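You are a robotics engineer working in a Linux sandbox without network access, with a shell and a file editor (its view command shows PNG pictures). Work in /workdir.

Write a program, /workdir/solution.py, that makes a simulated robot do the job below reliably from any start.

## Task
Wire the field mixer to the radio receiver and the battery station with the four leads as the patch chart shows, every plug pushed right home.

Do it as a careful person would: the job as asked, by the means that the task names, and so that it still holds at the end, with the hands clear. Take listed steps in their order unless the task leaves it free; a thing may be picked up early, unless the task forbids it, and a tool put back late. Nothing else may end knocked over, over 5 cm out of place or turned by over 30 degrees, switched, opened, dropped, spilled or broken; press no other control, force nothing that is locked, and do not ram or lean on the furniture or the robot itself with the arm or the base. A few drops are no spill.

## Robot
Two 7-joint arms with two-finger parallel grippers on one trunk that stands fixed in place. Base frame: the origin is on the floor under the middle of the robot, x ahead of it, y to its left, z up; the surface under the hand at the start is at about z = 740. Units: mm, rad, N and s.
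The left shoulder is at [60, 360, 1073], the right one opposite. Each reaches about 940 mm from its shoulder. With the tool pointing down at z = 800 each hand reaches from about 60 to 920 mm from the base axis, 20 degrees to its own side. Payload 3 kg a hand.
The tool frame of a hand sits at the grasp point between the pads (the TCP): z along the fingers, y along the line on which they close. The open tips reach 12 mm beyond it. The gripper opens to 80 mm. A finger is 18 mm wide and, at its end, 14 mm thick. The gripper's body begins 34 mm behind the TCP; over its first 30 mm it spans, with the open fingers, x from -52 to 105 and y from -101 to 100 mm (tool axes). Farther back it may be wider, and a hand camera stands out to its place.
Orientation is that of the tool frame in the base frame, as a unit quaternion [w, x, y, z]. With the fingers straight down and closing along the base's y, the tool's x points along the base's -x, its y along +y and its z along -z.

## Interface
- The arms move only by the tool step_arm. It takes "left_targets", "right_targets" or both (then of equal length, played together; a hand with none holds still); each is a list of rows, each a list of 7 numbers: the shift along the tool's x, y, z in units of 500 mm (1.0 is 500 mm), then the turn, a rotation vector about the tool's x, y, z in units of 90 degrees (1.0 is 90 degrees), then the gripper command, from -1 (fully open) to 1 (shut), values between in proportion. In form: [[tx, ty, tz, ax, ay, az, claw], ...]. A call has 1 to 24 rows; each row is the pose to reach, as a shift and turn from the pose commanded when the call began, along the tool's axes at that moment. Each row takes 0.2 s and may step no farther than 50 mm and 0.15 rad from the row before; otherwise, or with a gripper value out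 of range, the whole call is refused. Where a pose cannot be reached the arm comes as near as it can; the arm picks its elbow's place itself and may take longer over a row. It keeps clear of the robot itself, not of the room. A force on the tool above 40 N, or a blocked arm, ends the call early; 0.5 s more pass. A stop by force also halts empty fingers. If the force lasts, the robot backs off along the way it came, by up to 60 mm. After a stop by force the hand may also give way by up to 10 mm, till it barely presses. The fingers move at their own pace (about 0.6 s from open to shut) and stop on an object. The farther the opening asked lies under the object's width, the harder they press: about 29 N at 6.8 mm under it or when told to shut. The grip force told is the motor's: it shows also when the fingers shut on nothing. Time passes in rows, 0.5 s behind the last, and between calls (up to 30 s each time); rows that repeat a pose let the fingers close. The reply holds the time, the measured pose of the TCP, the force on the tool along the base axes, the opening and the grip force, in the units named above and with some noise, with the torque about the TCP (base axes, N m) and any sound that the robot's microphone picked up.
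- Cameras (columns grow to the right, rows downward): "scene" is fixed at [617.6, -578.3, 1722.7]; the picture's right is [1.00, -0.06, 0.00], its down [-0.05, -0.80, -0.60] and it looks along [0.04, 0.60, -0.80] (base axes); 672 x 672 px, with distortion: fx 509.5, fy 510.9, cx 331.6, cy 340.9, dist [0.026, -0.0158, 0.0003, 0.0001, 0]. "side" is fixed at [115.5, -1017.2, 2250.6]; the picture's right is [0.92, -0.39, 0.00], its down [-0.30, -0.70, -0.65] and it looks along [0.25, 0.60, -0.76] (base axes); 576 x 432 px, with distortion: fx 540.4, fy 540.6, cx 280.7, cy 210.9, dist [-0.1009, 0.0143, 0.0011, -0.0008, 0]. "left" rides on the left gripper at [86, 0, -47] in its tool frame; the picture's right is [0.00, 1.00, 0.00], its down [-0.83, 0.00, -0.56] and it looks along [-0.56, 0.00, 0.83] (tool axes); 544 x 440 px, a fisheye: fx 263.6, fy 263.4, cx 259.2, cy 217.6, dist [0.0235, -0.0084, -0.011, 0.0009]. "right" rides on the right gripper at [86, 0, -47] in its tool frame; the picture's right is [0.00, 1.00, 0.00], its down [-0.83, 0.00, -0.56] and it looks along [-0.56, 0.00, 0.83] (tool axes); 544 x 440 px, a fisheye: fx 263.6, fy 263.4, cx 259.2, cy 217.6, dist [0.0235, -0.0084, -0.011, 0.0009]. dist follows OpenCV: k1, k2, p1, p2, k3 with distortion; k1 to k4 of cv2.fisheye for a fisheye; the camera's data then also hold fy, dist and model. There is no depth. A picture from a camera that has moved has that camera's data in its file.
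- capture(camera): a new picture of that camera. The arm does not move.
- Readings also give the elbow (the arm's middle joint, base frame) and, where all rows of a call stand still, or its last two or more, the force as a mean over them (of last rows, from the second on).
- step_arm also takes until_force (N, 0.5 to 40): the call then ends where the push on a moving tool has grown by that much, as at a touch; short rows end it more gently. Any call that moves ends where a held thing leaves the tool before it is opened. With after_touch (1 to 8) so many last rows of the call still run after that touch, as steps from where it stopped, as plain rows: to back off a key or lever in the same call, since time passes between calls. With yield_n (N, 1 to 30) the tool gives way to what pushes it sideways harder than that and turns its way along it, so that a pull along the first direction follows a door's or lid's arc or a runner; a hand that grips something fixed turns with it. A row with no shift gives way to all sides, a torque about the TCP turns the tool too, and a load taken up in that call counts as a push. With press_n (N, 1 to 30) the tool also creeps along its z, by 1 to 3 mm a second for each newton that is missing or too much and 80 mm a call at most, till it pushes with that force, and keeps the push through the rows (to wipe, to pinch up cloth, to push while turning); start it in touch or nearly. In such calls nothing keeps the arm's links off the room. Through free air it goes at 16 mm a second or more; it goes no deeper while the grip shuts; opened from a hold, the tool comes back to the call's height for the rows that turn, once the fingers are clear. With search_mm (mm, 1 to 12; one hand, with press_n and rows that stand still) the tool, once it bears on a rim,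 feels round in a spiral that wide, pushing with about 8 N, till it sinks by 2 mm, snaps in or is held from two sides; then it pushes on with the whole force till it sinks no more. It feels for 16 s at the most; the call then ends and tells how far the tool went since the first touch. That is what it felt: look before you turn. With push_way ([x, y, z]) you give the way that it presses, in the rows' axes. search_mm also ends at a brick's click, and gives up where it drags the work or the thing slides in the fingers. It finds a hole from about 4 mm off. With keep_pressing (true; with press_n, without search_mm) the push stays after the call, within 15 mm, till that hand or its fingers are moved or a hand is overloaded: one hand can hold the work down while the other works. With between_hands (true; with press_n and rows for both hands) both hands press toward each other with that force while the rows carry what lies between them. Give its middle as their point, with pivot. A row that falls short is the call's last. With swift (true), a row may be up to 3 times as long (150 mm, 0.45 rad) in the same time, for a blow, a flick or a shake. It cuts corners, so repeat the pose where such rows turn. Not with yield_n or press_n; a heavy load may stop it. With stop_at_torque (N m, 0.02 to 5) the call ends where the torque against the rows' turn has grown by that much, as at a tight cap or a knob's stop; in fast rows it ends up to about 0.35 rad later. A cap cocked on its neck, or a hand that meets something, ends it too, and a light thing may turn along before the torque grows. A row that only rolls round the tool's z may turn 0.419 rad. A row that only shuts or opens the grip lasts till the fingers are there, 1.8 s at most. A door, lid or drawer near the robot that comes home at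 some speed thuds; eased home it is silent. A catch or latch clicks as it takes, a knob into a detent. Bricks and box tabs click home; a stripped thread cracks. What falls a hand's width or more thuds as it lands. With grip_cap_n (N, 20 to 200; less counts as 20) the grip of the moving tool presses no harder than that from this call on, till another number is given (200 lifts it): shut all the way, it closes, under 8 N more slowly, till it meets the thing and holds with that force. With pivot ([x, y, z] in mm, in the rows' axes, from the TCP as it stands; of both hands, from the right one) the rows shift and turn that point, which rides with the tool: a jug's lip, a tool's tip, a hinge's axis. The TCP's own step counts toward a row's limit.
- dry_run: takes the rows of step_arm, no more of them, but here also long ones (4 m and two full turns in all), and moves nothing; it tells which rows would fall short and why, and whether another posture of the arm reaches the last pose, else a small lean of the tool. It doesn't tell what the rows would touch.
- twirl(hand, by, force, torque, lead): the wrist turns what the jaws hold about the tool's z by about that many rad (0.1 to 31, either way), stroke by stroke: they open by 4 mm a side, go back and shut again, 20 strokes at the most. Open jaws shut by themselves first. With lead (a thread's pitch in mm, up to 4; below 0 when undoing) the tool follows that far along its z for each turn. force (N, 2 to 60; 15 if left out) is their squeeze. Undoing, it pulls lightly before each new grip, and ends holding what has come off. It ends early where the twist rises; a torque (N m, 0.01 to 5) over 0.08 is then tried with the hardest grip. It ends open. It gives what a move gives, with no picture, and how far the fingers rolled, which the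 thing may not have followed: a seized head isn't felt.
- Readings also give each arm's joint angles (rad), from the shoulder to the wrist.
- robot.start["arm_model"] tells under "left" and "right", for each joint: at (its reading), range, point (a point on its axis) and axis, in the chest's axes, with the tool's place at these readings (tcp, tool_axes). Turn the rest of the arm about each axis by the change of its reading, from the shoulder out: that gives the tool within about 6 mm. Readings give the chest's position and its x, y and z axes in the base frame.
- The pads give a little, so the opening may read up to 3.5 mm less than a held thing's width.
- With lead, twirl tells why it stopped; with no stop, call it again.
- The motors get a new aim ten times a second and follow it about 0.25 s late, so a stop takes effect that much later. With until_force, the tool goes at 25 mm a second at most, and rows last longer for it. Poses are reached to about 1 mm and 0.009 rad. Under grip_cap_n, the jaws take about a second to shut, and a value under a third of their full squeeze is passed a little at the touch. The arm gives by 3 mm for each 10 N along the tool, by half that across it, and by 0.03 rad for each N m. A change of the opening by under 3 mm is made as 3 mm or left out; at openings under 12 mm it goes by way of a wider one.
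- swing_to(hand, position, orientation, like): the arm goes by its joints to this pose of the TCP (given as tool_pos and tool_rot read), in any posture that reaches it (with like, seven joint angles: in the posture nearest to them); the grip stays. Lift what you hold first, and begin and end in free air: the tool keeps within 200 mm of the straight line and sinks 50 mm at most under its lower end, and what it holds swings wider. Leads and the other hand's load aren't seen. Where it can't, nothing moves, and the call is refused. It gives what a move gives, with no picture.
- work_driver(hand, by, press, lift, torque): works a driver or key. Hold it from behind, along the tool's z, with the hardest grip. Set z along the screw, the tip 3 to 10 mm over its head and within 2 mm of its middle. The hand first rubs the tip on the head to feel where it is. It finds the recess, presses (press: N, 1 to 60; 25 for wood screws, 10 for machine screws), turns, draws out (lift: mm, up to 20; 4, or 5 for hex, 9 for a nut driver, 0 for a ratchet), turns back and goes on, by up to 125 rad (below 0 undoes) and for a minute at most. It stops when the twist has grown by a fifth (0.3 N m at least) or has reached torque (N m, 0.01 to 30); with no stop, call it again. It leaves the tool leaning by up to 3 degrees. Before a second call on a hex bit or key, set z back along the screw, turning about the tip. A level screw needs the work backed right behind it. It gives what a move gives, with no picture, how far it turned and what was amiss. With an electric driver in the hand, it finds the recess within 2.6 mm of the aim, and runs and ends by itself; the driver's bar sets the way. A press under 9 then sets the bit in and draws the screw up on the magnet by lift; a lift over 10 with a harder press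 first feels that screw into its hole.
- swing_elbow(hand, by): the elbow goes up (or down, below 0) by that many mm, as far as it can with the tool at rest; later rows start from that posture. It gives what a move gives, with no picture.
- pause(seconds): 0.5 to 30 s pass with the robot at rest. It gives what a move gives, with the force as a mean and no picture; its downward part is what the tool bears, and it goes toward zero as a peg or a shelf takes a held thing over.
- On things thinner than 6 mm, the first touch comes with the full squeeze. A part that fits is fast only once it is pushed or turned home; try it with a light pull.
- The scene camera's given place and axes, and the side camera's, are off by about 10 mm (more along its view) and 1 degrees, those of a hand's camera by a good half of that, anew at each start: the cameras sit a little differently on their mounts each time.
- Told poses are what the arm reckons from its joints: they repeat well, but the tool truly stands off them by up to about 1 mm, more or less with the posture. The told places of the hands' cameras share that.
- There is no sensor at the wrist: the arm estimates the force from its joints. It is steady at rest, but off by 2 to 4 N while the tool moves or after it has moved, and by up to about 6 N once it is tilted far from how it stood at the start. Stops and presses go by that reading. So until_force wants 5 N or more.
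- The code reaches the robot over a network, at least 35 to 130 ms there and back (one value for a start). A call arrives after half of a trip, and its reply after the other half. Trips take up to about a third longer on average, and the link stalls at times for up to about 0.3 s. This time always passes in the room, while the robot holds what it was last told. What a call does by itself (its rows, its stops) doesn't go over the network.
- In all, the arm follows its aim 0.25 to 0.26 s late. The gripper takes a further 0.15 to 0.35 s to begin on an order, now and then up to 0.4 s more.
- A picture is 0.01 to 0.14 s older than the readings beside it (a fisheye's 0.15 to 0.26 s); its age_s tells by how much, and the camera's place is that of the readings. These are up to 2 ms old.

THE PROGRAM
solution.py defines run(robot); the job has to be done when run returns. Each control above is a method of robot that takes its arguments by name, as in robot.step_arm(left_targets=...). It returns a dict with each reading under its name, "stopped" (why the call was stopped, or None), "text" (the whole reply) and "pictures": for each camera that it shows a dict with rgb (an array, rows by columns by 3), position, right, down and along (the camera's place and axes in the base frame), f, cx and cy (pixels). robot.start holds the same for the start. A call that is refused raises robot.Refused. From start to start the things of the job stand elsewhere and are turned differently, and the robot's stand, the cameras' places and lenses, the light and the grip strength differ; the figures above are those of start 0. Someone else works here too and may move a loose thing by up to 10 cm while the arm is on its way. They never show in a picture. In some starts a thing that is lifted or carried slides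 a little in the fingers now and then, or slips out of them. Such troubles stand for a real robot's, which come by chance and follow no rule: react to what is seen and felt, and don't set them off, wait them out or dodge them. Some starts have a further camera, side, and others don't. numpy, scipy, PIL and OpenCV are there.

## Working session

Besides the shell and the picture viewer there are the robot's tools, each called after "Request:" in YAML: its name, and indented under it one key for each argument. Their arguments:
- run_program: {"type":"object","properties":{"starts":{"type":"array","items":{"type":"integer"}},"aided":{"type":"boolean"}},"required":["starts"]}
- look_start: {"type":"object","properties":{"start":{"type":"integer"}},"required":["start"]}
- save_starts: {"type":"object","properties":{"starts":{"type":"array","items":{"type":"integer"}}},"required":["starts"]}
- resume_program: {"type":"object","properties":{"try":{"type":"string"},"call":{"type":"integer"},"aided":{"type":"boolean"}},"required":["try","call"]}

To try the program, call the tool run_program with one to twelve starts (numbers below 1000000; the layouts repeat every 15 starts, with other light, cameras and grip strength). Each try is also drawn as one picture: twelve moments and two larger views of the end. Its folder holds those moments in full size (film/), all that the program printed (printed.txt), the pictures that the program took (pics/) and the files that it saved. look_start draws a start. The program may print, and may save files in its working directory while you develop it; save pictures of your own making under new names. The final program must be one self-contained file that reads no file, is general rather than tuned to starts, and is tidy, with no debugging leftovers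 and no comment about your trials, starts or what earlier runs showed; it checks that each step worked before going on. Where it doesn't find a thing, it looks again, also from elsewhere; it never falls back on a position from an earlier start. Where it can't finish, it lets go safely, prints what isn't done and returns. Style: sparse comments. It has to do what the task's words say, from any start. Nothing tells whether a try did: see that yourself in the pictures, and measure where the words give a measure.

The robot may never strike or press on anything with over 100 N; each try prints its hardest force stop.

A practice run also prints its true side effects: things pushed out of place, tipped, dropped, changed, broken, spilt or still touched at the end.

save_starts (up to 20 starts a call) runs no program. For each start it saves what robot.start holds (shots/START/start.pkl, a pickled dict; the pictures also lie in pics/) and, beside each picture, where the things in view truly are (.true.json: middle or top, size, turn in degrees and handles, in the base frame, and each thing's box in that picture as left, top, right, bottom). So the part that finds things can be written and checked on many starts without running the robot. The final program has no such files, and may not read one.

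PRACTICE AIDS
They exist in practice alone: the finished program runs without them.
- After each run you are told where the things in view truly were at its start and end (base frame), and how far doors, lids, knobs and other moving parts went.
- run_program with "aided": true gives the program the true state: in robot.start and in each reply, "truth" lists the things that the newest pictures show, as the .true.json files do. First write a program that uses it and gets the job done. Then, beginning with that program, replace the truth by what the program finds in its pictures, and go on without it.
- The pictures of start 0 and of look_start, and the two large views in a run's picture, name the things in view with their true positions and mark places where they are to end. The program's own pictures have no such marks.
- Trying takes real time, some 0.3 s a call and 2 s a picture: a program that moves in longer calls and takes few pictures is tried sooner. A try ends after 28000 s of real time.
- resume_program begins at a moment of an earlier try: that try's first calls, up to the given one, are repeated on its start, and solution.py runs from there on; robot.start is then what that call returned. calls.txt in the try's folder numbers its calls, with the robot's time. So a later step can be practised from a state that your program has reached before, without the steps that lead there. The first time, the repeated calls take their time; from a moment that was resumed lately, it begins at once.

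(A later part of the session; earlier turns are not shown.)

View /workdir/dev/m_scene0.png

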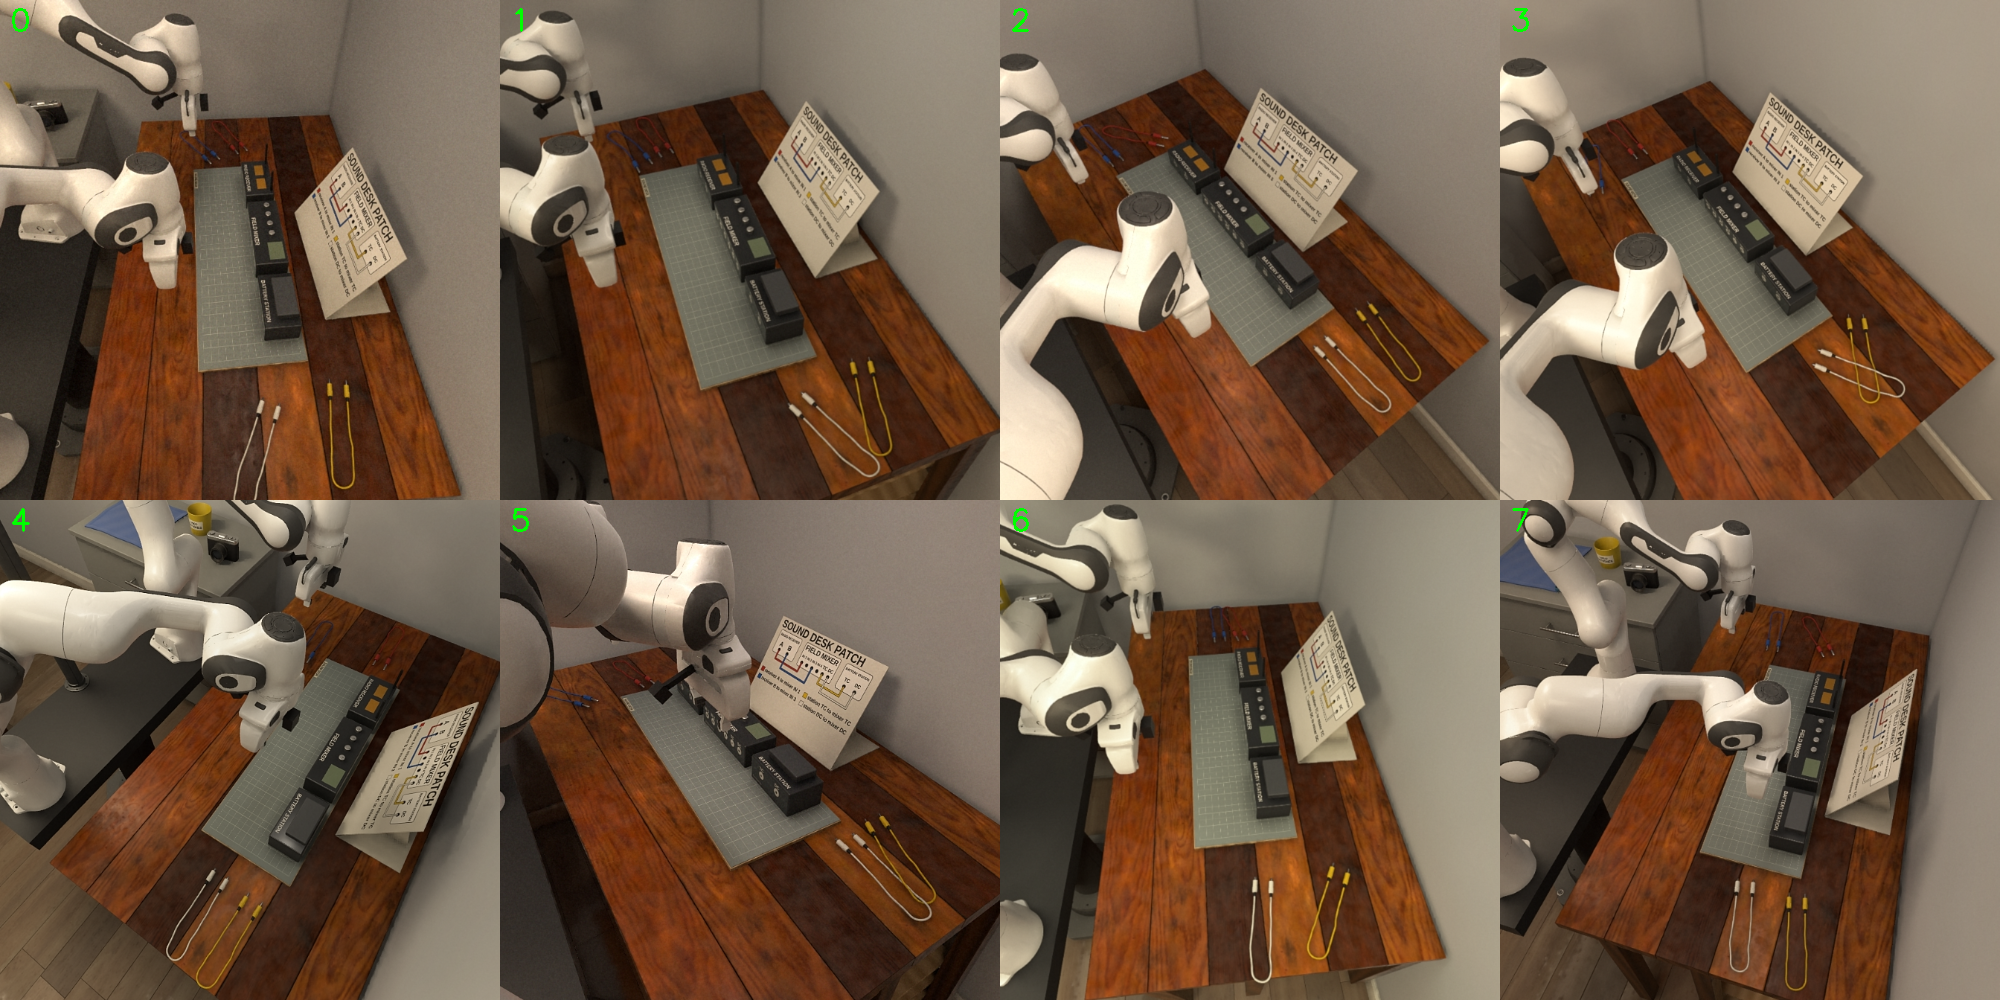

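View /workdir/dev/m_scene1.png

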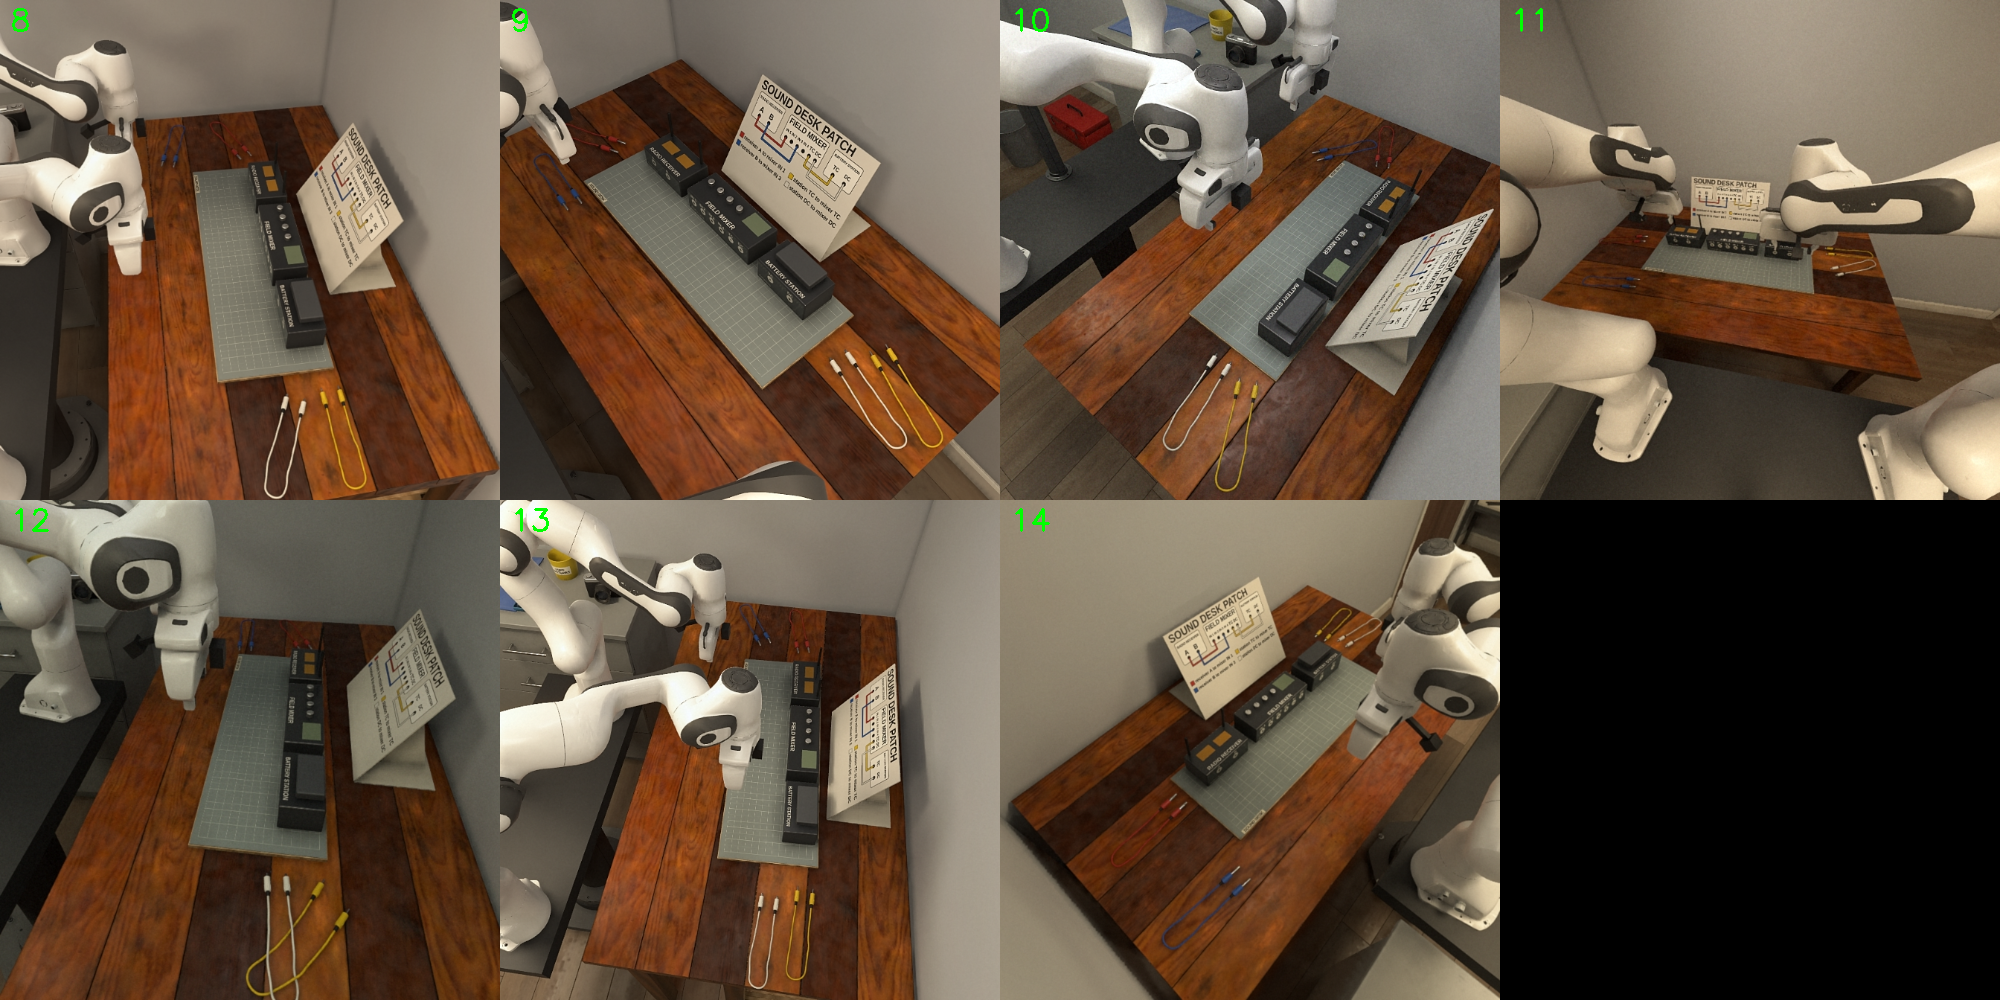

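View /workdir/dev/m_left0.png

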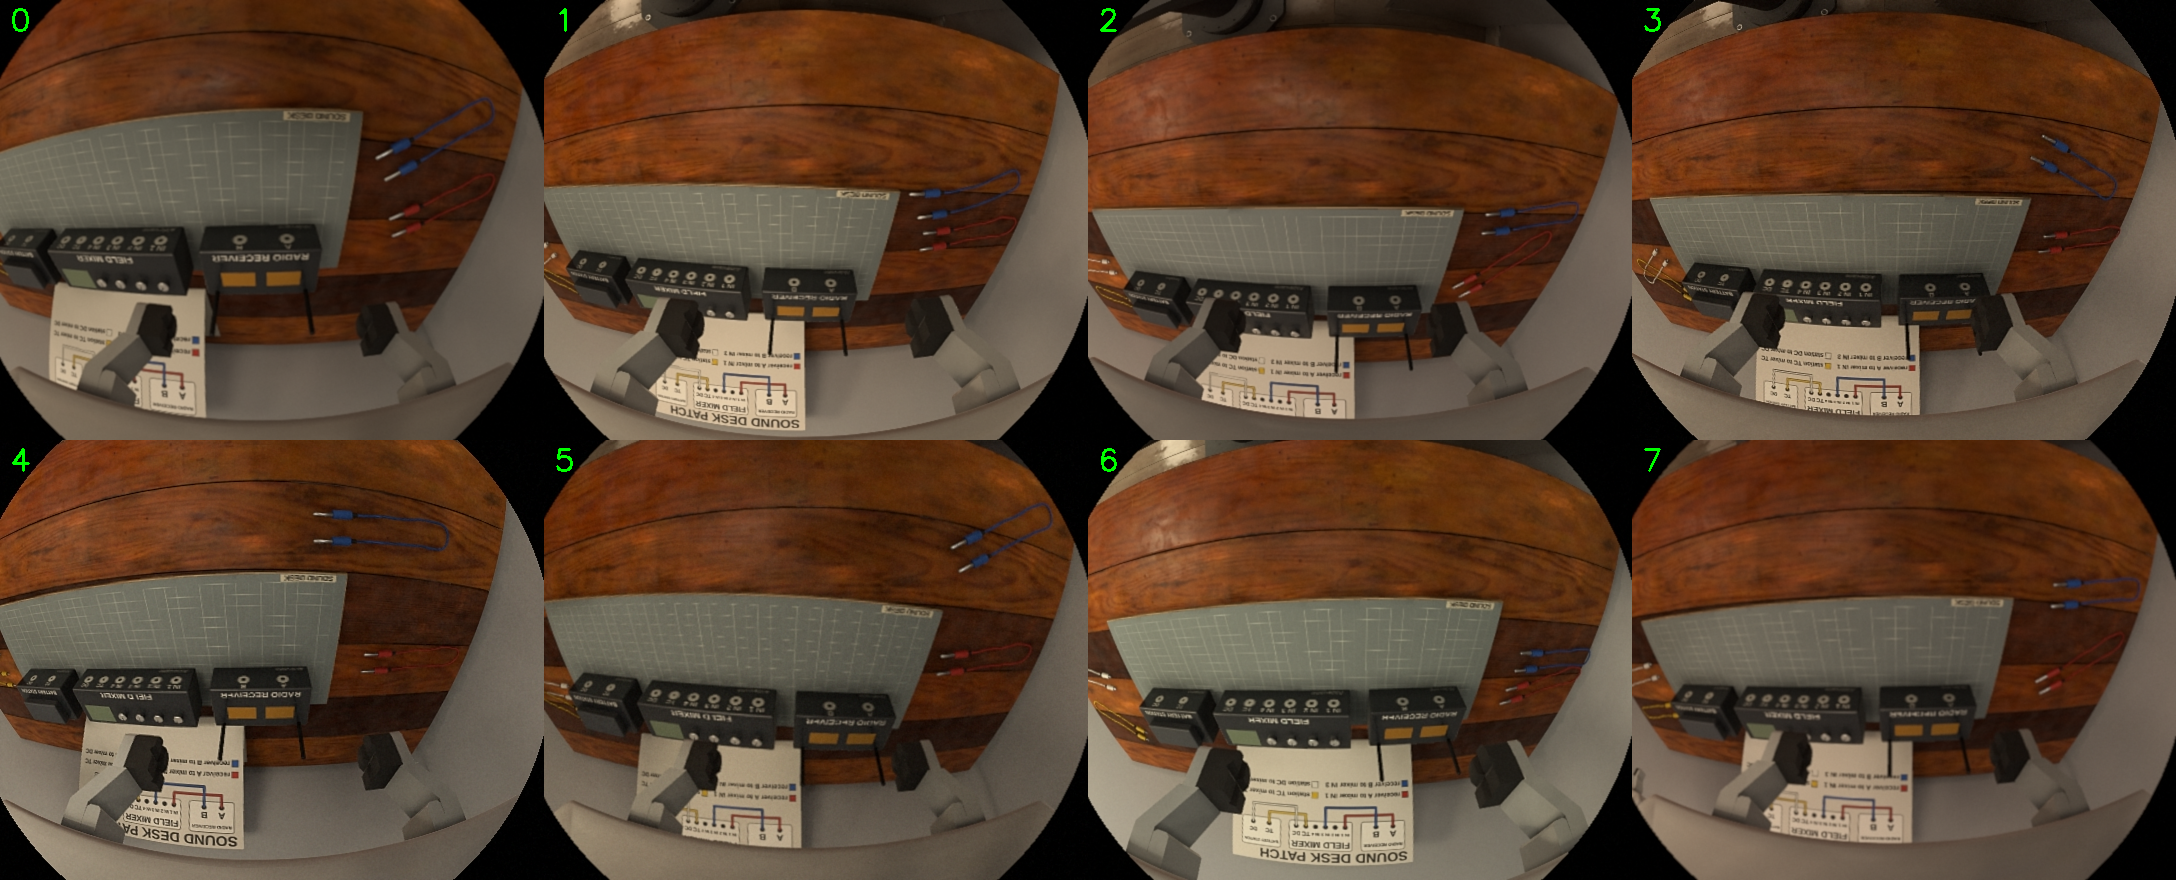

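```bash
cd /workdir; cat > dev/z.py <<'E'
import pickle,numpy as np,cv2
d=pickle.load(open('shots/9/start.pkl','rb'))
im=d['pictures']['scene']['rgb'][:,:,::-1]
cv2.imwrite('dev/a.png',cv2.resize(im[80:480,160:560],None,fx=3.5,fy=3.5,interpolation=cv2.INTER_CUBIC))
d=pickle.load(open('shots/6/start.pkl','rb'))
im=d['pictures']['left']['rgb'][::-1,::-1,::-1]
cv2.imwrite('dev/b.png',cv2.resize(im,None,fx=3,fy=3,interpolation=cv2.INTER_CUBIC))
E
python3 dev/z.py
```

```text
(no output)
```

View /workdir/dev/a.png

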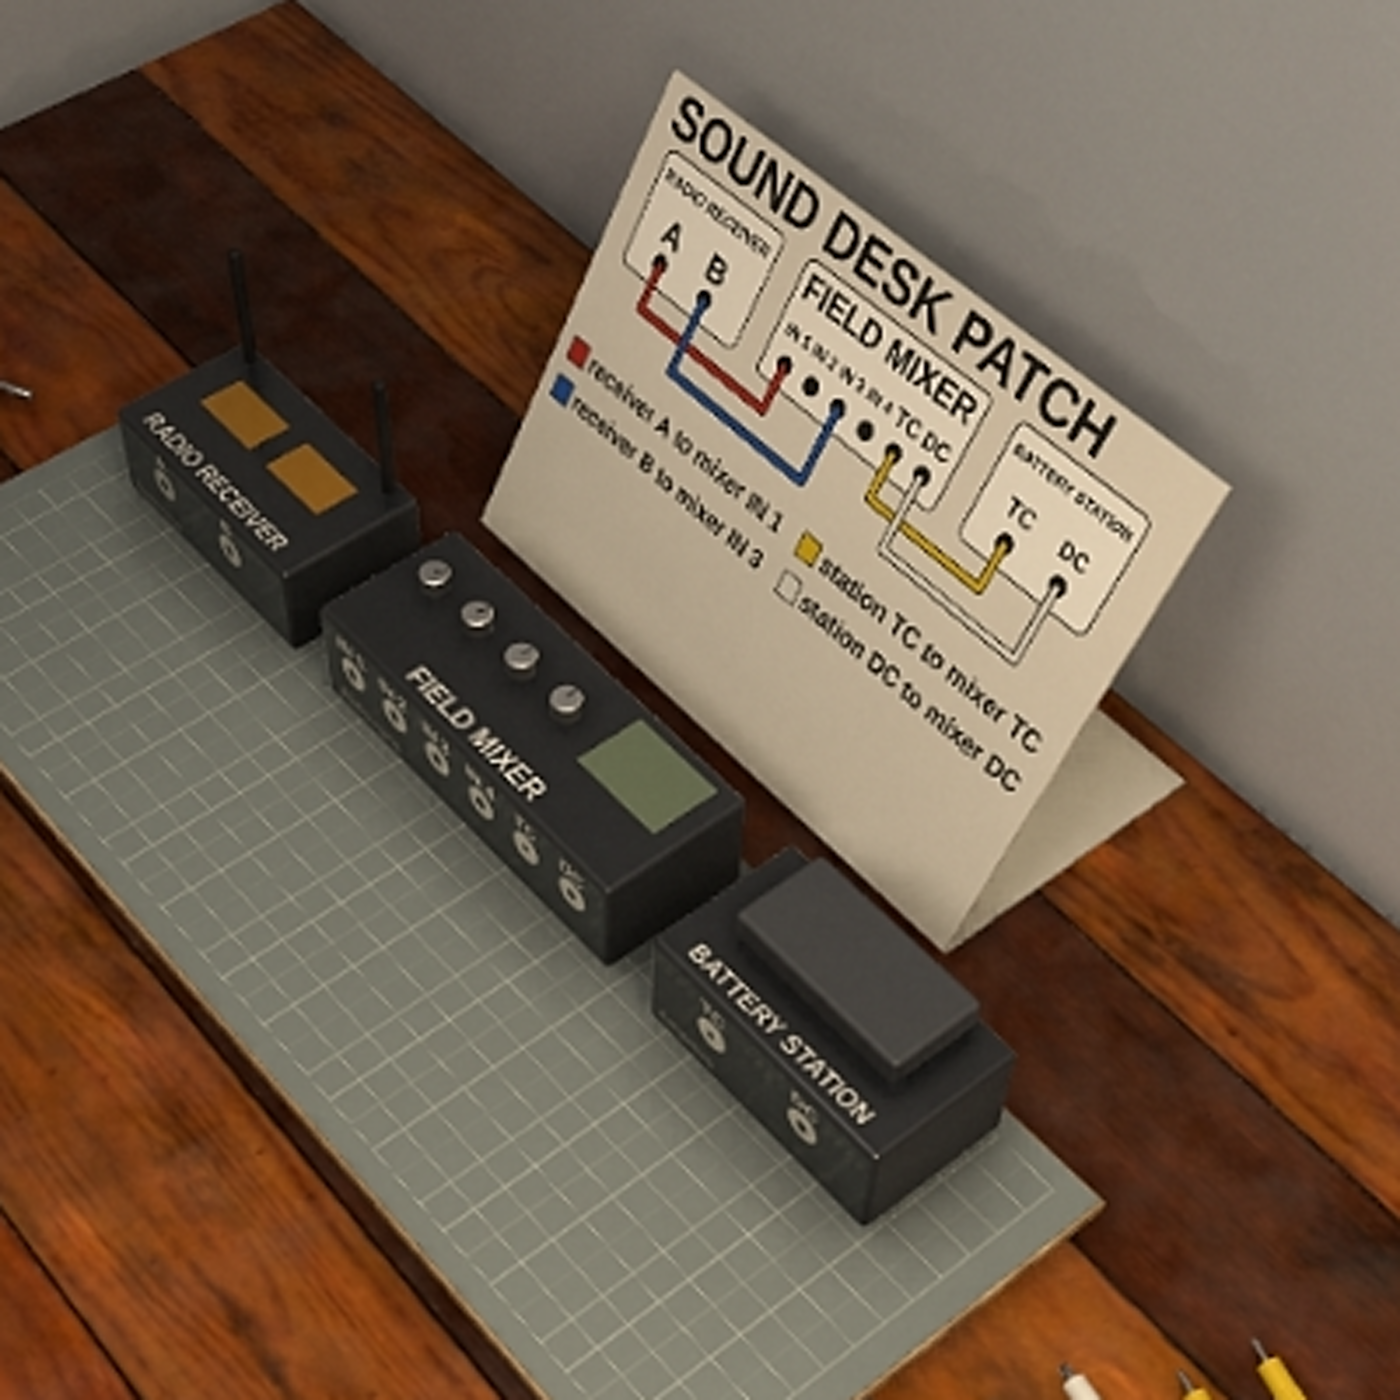

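View /workdir/dev/b.png

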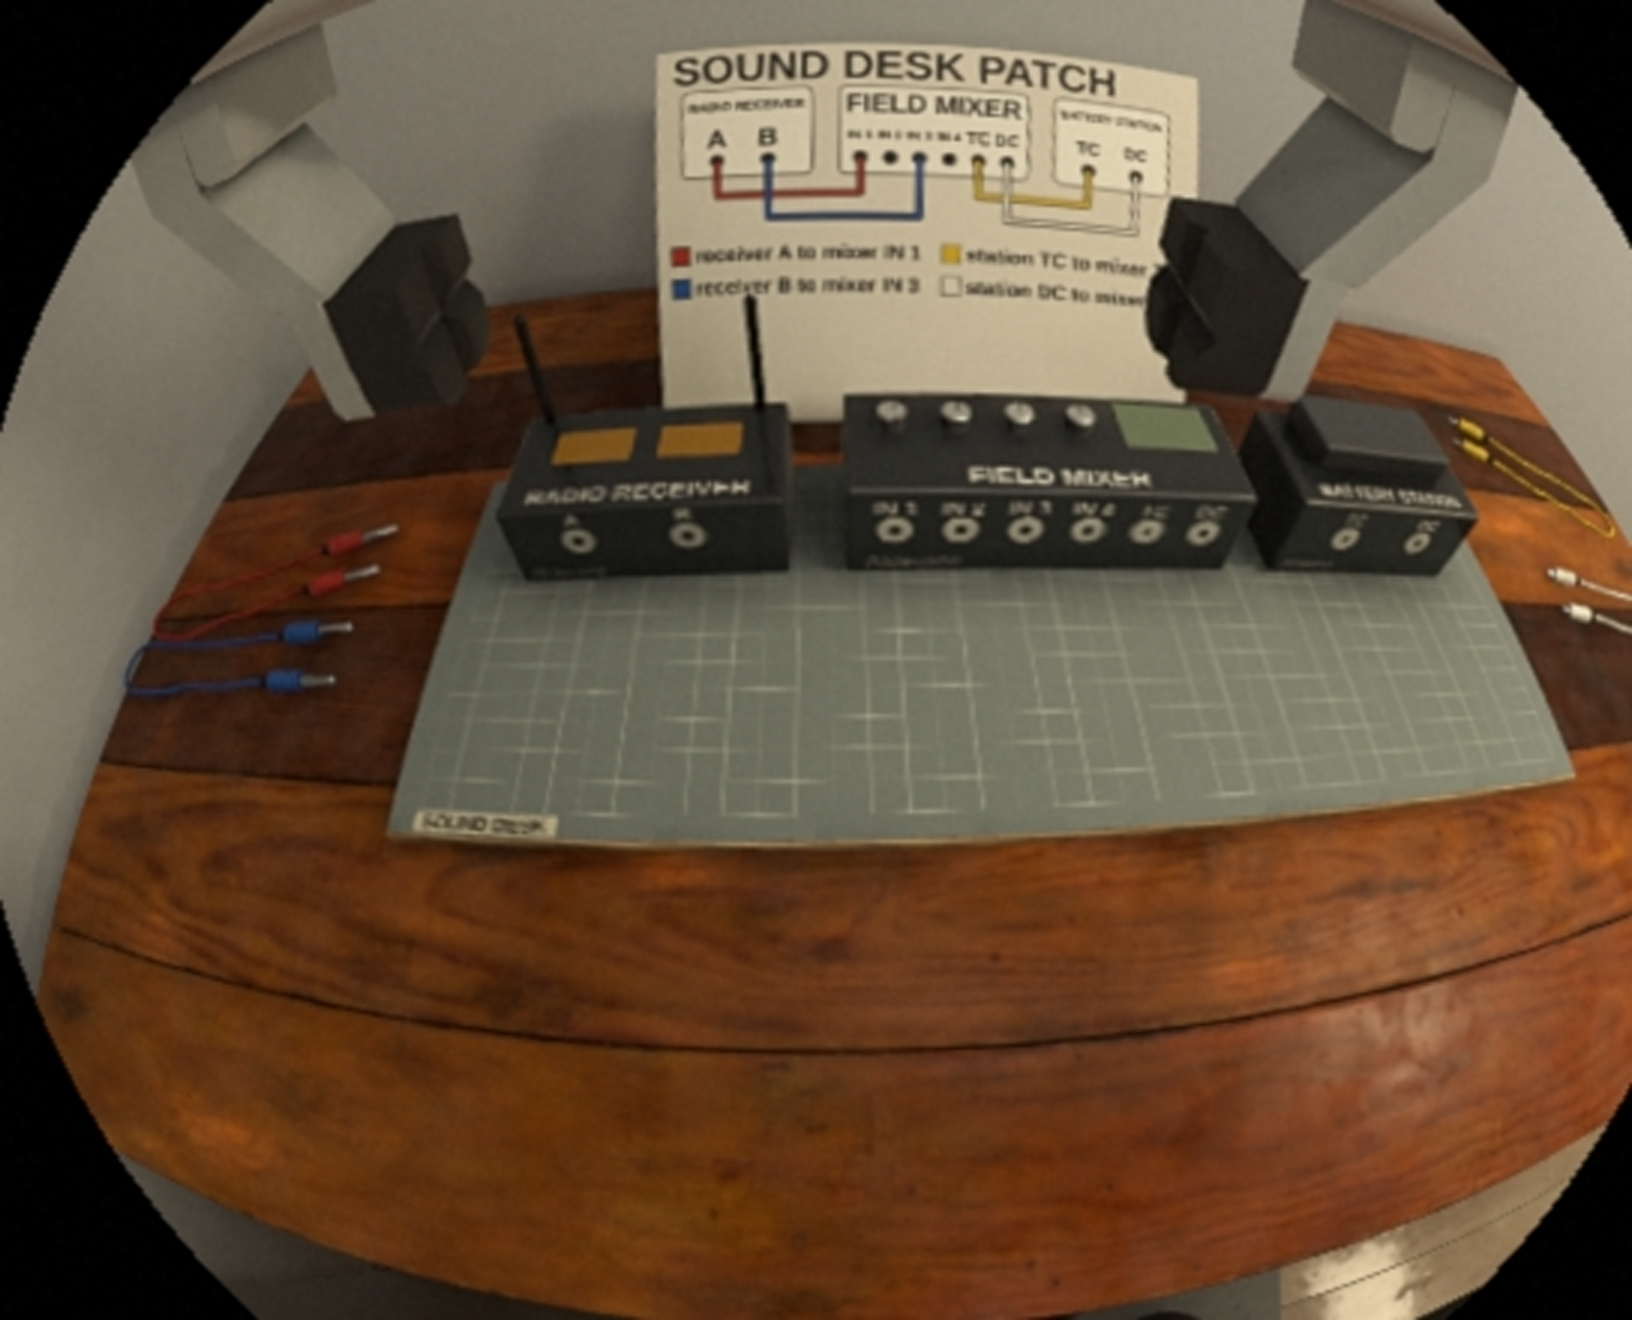

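```bash
cd /workdir; cat > dev/base.py <<'E'
import numpy as np, cv2, pickle, time, os
from scipy.spatial.transform import Rotation as Rot
def q2R(q): return Rot.from_quat([q[1],q[2],q[3],q[0]]).as_matrix()
def Rtool(yaw=0,tilt=0,roll=0):
    return Rot.from_euler('z',yaw,degrees=True).as_matrix()@Rot.from_euler('y',-tilt,degrees=True).as_matrix()@Rot.from_euler('x',roll,degrees=True).as_matrix()@np.diag([-1.,1,-1])
class B:
    def __init__(s,robot):
        s.r=robot; s.last=dict(robot.start); s.g={'left':-1,'right':-1}; s.log=[]
    def pose(s,h): return np.array(s.last[h+'_tool_pos'],float), q2R(s.last[h+'_tool_rot'])
    def upd(s,o):
        s.last.update({k:v for k,v in o.items() if k!='pictures'}); return o
    def show(s,h,tag=''):
        L=s.last
        p,R=s.pose(h)
        print(tag,'t',L['t'],p,np.round(Rot.from_matrix(R@np.diag([-1.,1,-1])).as_euler('ZYX',degrees=True),2),'F',L[h+'_ft_force'],'T',L[h+'_torque'],'op',L[h+'_opening'],L[h+'_gripper_force'],L['stopped'],flush=True)
    def move(s,h,p,R=None,g=None,step=40,n=None,**kw):
        if g is not None: s.g[h]=g
        p0,R0=s.pose(h)
        R=R0 if R is None else R
        d=R0.T@(np.array(p,float)-p0); w=Rot.from_matrix(R0.T@R).as_rotvec()
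        n=n or int(max(1,np.ceil(np.linalg.norm(d)/step),np.ceil(np.linalg.norm(w)/0.13)))
        if n>24:
            s.move(h,(p0+p)/2,R0@Rot.from_rotvec(w/2).as_matrix(),step=step,**kw)
            return s.move(h,p,R,step=step,**kw)
        rows=[list(d*k/n/500)+list(w*k/n/(np.pi/2))+[s.g[h]] for k in range(1,n+1)]
        t=time.time()
        o=s.upd(s.r.step_arm(**{h+'_targets':[[float(x) for x in r] for r in rows]},**kw))
        s.show(h,f'move {np.round(p,1)} n={n} real={time.time()-t:.1f} pics={list(o.get("pictures") or [])}')
        return o
    def grip(s,h,w,**kw):
        s.g[h]=1-w/40
        o=s.upd(s.r.step_arm(**{h+'_targets':[[0,0,0,0,0,0,s.g[h]]]},**kw)); s.show(h,'grip'); return o
    def cap(s,c,tag=''):
        t=time.time()
        o=s.r.capture(camera=c); s.upd(o)
        s.log.append(dict(tag=tag,cam=c,pic=o['pictures'][c],state={k:v for k,v in s.last.items() if k not in('pictures','arm_model')}))
        print('cap',len(s.log)-1,c,tag,round(time.time()-t,1))
        return o
    def save(s): pickle.dump(s.log,open('log.pkl','wb'))
E
cat dev/base.py > solution.py; cat >> solution.py <<'E'
def run(robot):
    b=B(robot)
    print(os.getcwd(), os.listdir('.'), [a for a in dir(robot) if a[0]!='_'])
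    o=b.move('left',[560,466,900],Rtool()); print(o['text']); print(o.keys())
    o=b.cap('left'); print(o['text']); print(o.keys())
    b.move('left',[600,466,820],Rtool()); b.cap('left')
    b.move('left',[620,500,800],Rtool()); b.cap('left')
    b.grip('left',14); b.cap('left')
    b.grip('left',0); b.cap('left')
    b.grip('left',80)
    b.move('left',[600,330,830],Rtool()); b.cap('left')
    b.move('left',[620,270,800],Rtool()); b.cap('left')
    b.move('left',[600,270,830],Rtool(0,20)); b.cap('left'); b.cap('scene'); b.cap('side')
    b.move('left',[560,466,900],Rtool())
    b.move('left',[640,720,860],Rtool(-66)); b.cap('left')
    b.move('left',[650,720,790],Rtool(-66)); b.cap('left')
    b.move('left',[650,720,900],Rtool(-66))
    b.move('right',[600,-20,850],Rtool()); b.cap('right')
    b.move('right',[640,0,800],Rtool()); b.cap('right')
    b.move('right',[620,130,810],Rtool()); b.cap('right');b.cap('scene')
    b.move('right',[600,-20,900],Rtool())
    b.move('right',[690,-300,880],Rtool(68)); b.cap('right')
    b.move('right',[690,-300,790],Rtool(68)); b.cap('right')
    b.move('right',[830,-270,800],Rtool(83)); b.cap('right')
    b.save()
E
```

```text
(no output)
```

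Request:
run_program:
  starts: [0]

```text
start 0: the program ran to its end; ended at 33 s after 39 calls; force stops 0; side effects: none; picture: runs/002_start0/film.png
truly, at the start (base frame, mm): red lead middle [612.0, 847.0, 743.0]; red plug middle [650.0, 720.0, 747.0], turned 24.0 degrees; red plug middle [688.0, 738.0, 747.0], turned 24.0 degrees; blue lead middle [483.0, 786.0, 743.0]; blue plug middle [537.0, 665.0, 747.0], turned 32.0 degrees; blue plug middle [572.0, 688.0, 747.0], turned 32.0 degrees; yellow lead middle [851.0, -386.0, 743.0]; yellow plug middle [849.0, -261.0, 746.0], turned 173.0 degrees; yellow plug middle [891.0, -267.0, 746.0], turned 173.0 degrees; white lead middle [644.0, -414.0, 743.0]; white plug middle [671.0, -294.0, 746.0], turned 158.0 degrees; white plug middle [709.0, -310.0, 746.0], turned 158.0 degrees; radio receiver middle [722.0, 466.0, 826.0], turned -88.0 degrees; battery station middle [741.0, -38.0, 797.0], turned -88.0 degrees; work board middle [647.0, 208.0, 745.0], turned -88.0 degrees; field mixer middle [732.0, 211.0, 793.0], turned -88.0 degrees
truly, at the end (base frame, mm): red lead middle [612.0, 847.0, 743.0]; red plug middle [650.0, 720.0, 747.0], turned 24.0 degrees; red plug middle [688.0, 738.0, 747.0], turned 24.0 degrees; blue lead middle [483.0, 786.0, 743.0]; blue plug middle [537.0, 665.0, 747.0], turned 32.0 degrees; blue plug middle [572.0, 688.0, 747.0], turned 32.0 degrees; yellow lead middle [851.0, -386.0, 743.0]; yellow plug middle [849.0, -261.0, 746.0], turned 173.0 degrees; yellow plug middle [891.0, -267.0, 746.0], turned 173.0 degrees; white lead middle [644.0, -414.0, 743.0]; white plug middle [671.0, -294.0, 746.0], turned 158.0 degrees; white plug middle [709.0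, -310.0, 746.0], turned 158.0 degrees; battery station middle [741.0, -38.0, 797.0], turned -88.0 degrees; radio receiver middle [722.0, 466.0, 826.0], turned -88.0 degrees; lens case middle [784.0, -25.0, 473.0], turned -90.0 degrees; work board middle [810.0, -25.0, 452.0], turned -90.0 degrees

cap 4 left  1.0
grip t 8.2 [620.  500.2 798.9] [ 0.   -0.23  0.  ] F [-0.6, -0.7, -1.5] T [0.09, -0.02, 0.06] op 80.1 0.0 None
move [600 330 830] n=5 real=1.6 pics=[] t 10.6 [599.7 330.6 829.7] [ 0.   -0.23  0.  ] F [-1.3, 0.7, -2.5] T [0.17, -0.13, 0.04] op 80.1 0.0 None
cap 5 left  1.9
move [620 270 800] n=2 real=0.9 pics=[] t 11.8 [620.4 269.5 799.6] [0.11 0.34 0.  ] F [-0.7, 0.6, -3.3] T [-0.08, -0.03, -0.09] op 80.1 0.0 None
cap 6 left  1.2
move [600 270 830] n=3 real=1.2 pics=[] t 13.9 [600.6 269.5 830.6] [ -0.36 -19.81   0.06] F [-0.3, -1.1, -2.6] T [0.16, -0.02, 0.04] op 80.1 0.1 None
cap 7 left  1.2
cap 8 scene  1.1
cap 9 side  0.7
move [560 466 900] n=6 real=1.5 pics=[] t 16.2 [558.2 466.3 899.7] [ 0.34 -0.23 -0.12] F [0.2, -2.6, -2.8] T [0.35, -0.05, -0.04] op 80.1 0.0 None
move [640 720 860] n=9 real=1.6 pics=[] t 18.6 [640.2 719.2 859.9] [-6.633e+01 -1.600e-01 -3.000e-02] F [-0.1, -0.7, -2.0] T [0.15, 0.0, -0.01] op 80.1 0.1 None
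cap 10 left  1.4
move [650 720 790] n=2 real=0.7 pics=[] t 19.6 [649.8 721.2 789.9] [-6.601e+01 -1.000e-01  6.000e-02] F [1.5, -0.3, -1.8] T [-0.12, 0.14, -0.14] op 80.1 0.2 None
cap 11 left  1.5
move [650 720 900] n=3 real=1.0 pics=[] t 20.9 [650.2 718.6 900.4] [-6.601e+01  1.600e-01  3.000e-02] F [0.5, -0.7, -2.6] T [0.18, 0.2, -0.19] op 80.1 0.0 None
move [600 -20 850] n=6 real=1.5 pics=[] t 22.7 [599.8 -20.5 849.7] [-0.    0.23 -0.11] F [0.1, -1.4, 1.5] T [0.21, -0.1, 0.06] op 80.1 0.1 None
cap 12 right  1.2
move [640   0 800] n=2 real=0.8 pics=[] t 23.8 [6.402e+02 4.000e-01 8.005e+02] [-0.    0.11 -0.11] F [0.1, -1.1, 1.0] T [0.22, -0.01, -0.01] op 80.1 0.0 None
cap 13 right  1.0
move [620 130 810] n=4 real=1.3 pics=[] t 25.3 [620.5 129.4 809.8] [-0.11 -0.34 -0.23] F [0.4, -0.9, 0.1] T [0.24, 0.02, 0.01] op 80.1 0.1 None
cap 14 right  1.6
cap 15 scene  1.3
move [600 -20 900] n=5 real=1.4 pics=[] t 27.1 [599.5 -19.8 899.1] [-0.   -0.11  0.69] F [-1.9, -1.2, -0.1] T [0.1, -0.3, -0.2] op 80.1 0.0 None
move [ 690 -300  880] n=10 real=1.9 pics=[] t 29.7 [ 690.9 -299.6  880.9] [68.24  0.    0.  ] F [1.2, -0.9, 0.2] T [0.09, 0.09, 0.03] op 80.1 0.0 None
cap 16 right  1.3
move [ 690 -300  790] n=3 real=0.8 pics=[] t 31.0 [ 690.3 -300.   790.8] [ 6.808e+01  1.600e-01 -3.000e-02] F [0.2, -0.1, 0.6] T [0.18, 0.04, 0.06] op 80.1 0.0 None
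cap 17 right  1.4
move [ 830 -270  800] n=4 real=0.9 pics=[] t 32.5 [ 829.2 -271.7  800.1] [82.71  0.17  0.15] F [-1.0, -1.2, -0.8] T [0.26, -0.36, 0.02] op 80.1 0.2 None
cap 18 right  1.1
```

```bash
cd /workdir; ls -R runs | head -80; head -c 3500 runs/002_start0/printed.txt; head -5 runs/002_start0/calls.txt
cat > dev/view.py <<'E'
import pickle,sys,cv2,numpy as np
# view.py log.pkl scale cols idx...
L=pickle.load(open(sys.argv[1],'rb')); sc=float(sys.argv[2]); cols=int(sys.argv[3])
ims=[]
for i in sys.argv[4:]:
    e=L[int(i)]; im=e['pic']['rgb'][:,:,::-1]
    if e['cam'] in('left','right'): im=im[::-1,::-1]
    im=cv2.resize(im,(int(544*sc),int(440*sc)),interpolation=cv2.INTER_CUBIC).copy()
    cv2.putText(im,f"{i} {e['tag']}",(5,22),0,.7,(0,255,0),2); ims.append(im)
while len(ims)%cols: ims.append(ims[0]*0)
cv2.imwrite('dev/a.png',np.vstack([np.hstack(ims[k:k+cols]) for k in range(0,len(ims),cols)]))
E
python3 dev/view.py runs/002_start0/log.pkl 1.7 2 1 2 3 6
```

```text
runs:
002_start0

runs/002_start0:
calls.txt
film
film.png
log.pkl
pics
printed.txt
solution.py

runs/002_start0/film:
00_0s.png
01_5s.png
02_5s.png
03_11s.png
04_14s.png
05_20s.png
06_20s.png
07_25s.png
08_26s.png
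09_31s.png
10_31s.png
11_33s.png

runs/002_start0/pics:
000_left.json
000_left.png
000_right.json
000_right.png
000_scene.json
000_scene.png
000_side.json
000_side.png
002_left.json
002_left.png
004_left.json
004_left.png
006_left.json
006_left.png
009_left.json
009_left.png
011_left.json
011_left.png
015_left.json
015_left.png
017_left.json
017_left.png
019_left.json
019_left.png
020_scene.json
020_scene.png
021_side.json
021_side.png
024_left.json
024_left.png
027_left.json
027_left.png
030_right.json
030_right.png
032_right.json
032_right.png
035_right.json
035_right.png
036_scene.json
036_scene.png
039_right.json
039_right.png
042_right.json
042_right.png
044_right.json
044_right.png
/workdir/runs/002_start0 ['.link', 'solution.py', 'printed.txt', 'pics'] ['Refused', 'start']
move [560 466 900] n=4 real=1.1 pics=[] t 1.4 [559.2 465.8 900.1] [0.   0.11 0.  ] F [-0.1, -1.6, -1.7] T [0.19, -0.03, 0.07] op 80.1 0.1 None
t: 1.4
left_tool_pos: [559.2, 465.8, 900.1]
left_tool_rot: [-0.001, 0.0, 1.0, 0.0]
left_ft_force: [-0.1, -1.6, -1.7]
left_torque: [0.19, -0.03, 0.07]
left_opening: 80.1
left_gripper_force: 0.1
left_joint angles: [-0.237, 0.162, 0.028, 2.358, -0.007, 0.623, -0.202]
left_elbow: [189.0, 389.0, 1371.0]
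right_tool_pos: [482.9, -40.1, 1018.4]
right_tool_rot: [0.0, 0.0, 1.0, 0.0]
right_ft_force: [-0.8, -0.8, -0.5]
right_torque: [0.11, -0.06, -0.03]
right_opening: 80.1
right_gripper_force: 0.1
right_joint angles: [0.565, 0.009, 0.082, 2.201, -0.002, 0.932, 0.648]
right_elbow: [128.1, -309.0, 1387.9]
left joints allow a turn about the tool's z of: [3.491, -2.269]
chest position: [-0.3, -0.1, 1073.0]
chest axes: [[1.0, 0.0, 0.0002], [0.0, 1.0, 0.0001], [-0.0002, -0.0001, 1.0]]
dict_keys(['stopped', 'text', 't', 'left_tool_pos', 'left_tool_rot', 'left_ft_force', 'left_torque', 'left_opening', 'left_gripper_force', 'left_joint angles', 'left_elbow', 'right_tool_pos', 'right_tool_rot', 'right_ft_force', 'right_torque', 'right_opening', 'right_gripper_force', 'right_joint angles', 'right_elbow', "left joints allow a turn about the tool's z of", 'chest position', 'chest axes', 'pictures'])
cap 0 left  1.3
taken
dict_keys(['stopped', 'text', 'taken', 'pictures'])
move [600 466 820] n=3 real=0.8 pics=[] t 2.7 [600.9 466.2 821. ] [0.   0.11 0.  ] F [-1.5, -1.0, -2.2] T [-0.08, -0.26, 0.16] op 80.1 0.0 None
cap 1 left  1.2
move [620 500 800] n=2 real=0.7 pics=[] t 3.8 [620.2 499.7 799.4] [-0.    0.11 -0.11] F [-0.3, -3.2, -1.0] T [0.29, -0.05, -0.04] op 80.1 0.1 None
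cap 2 left  1.0
grip t 5.3 [620.  500.2 798.9] [ 0.   -0.23  0.  ] F [-0.6, -0.7, -1.6] T [0.06, -0.01, 0.09] op 14.6 0.0 None
cap 3 left  1.5
grip t 6.6 [620.  500.2 798.9] [ 0.   -0.23  0.  ] F [-0.6, -0.7, -1.6] T [0.06, -0.03, 0.08] op 0.0 22.9 None
cap 4 left  1.0
grip t 8.2 [620.  500.2 798.9] [ 0.   -0.23  0.  ] F [-0.6, -0.7, -1.5] T [0.09, -0.02, 0.06] op 80.1 0.0 None
move [600 330 830] n=5 real=1.6 pics=[] t 10.6 [599.7 330.6 829.7] [ 0.   -0.23  0.  ] F [-1.3, 0.7, -2.5] T [0.17, -0.13, 0.04] op 80.1 0.0 None
cap 5 left  1.9
move [620 270 800] n=2 real=0.9 pics=[] t 11.8 [620.4 269.5 799.6] [0.11 0.34 0.  ] F [-0.7, 0.6, -3.3] T [-0.08, -0.03, -0.09] op 80.1 0.0 None
cap 6 left  1.2
move [600 270 830] n=3 real=1.2 pics=[] t 13.9 [600.6 269.5 830.6] [ -0.36 -19.81   0.06] F [-0.3, -1.1, -2.6] T [0.16, -0.02, 0.04] op 80.1 0.1 None
cap 7 left  1.2
cap 8 scene  1.1
cap 9 side  0.7
move [560 466 900] n=6 real=1.5 pics=[] t 16.2 [558.2 466.3 899.7] [ 0.34 -0.23 -0.12] F [0.2, -2.6, -2.8] T [0.35, -0.05, -0.04] op 80.1 0.0 None
move [640 720 860] n=9 real=1.6 pics=[] t 18.6 [640.2 719.2 859.9] [-6.633e+01 -1.600e-01 -3.000e-02] F [-0.1, -0.7, -2.0] T [0.15, 0.0, -0.01] op 80.1 0.1 None
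cap 10 left  1.4
move [650 720 790] n=2 real=0.7 pics=[] t 19.6 [649.8 721.2 789.9] [-6.601e+01 -1.000e-01  6.000e-02] F [1.5, -0.3, -1.8] T [-0.12, 0.14, -0.14] op 80.1 0.2 None
cap 11 left  1.5
move [650 720 900] n=3 real=1.0 pics=[] t 20.9 [650.2 718.6 900.4] [-6.601e+01  1.600e-01  3.000e-02] F [0.5, -0.7, -2.6] T [0.18, 0.2, -0.19] op 80.1 0.0 None
move [600 -20 850] n=6 real=1.5 pics=[] t 22.7 [599.8 -20.5 849.7] [-0.    0.23 -0.11] F [0.1, -1.4, 1.5] T [0.21, -0.1, 1 1.4 s step_arm
2 1.5 s capture
3 2.7 s step_arm
4 2.8 s capture
5 3.8 s step_arm
```

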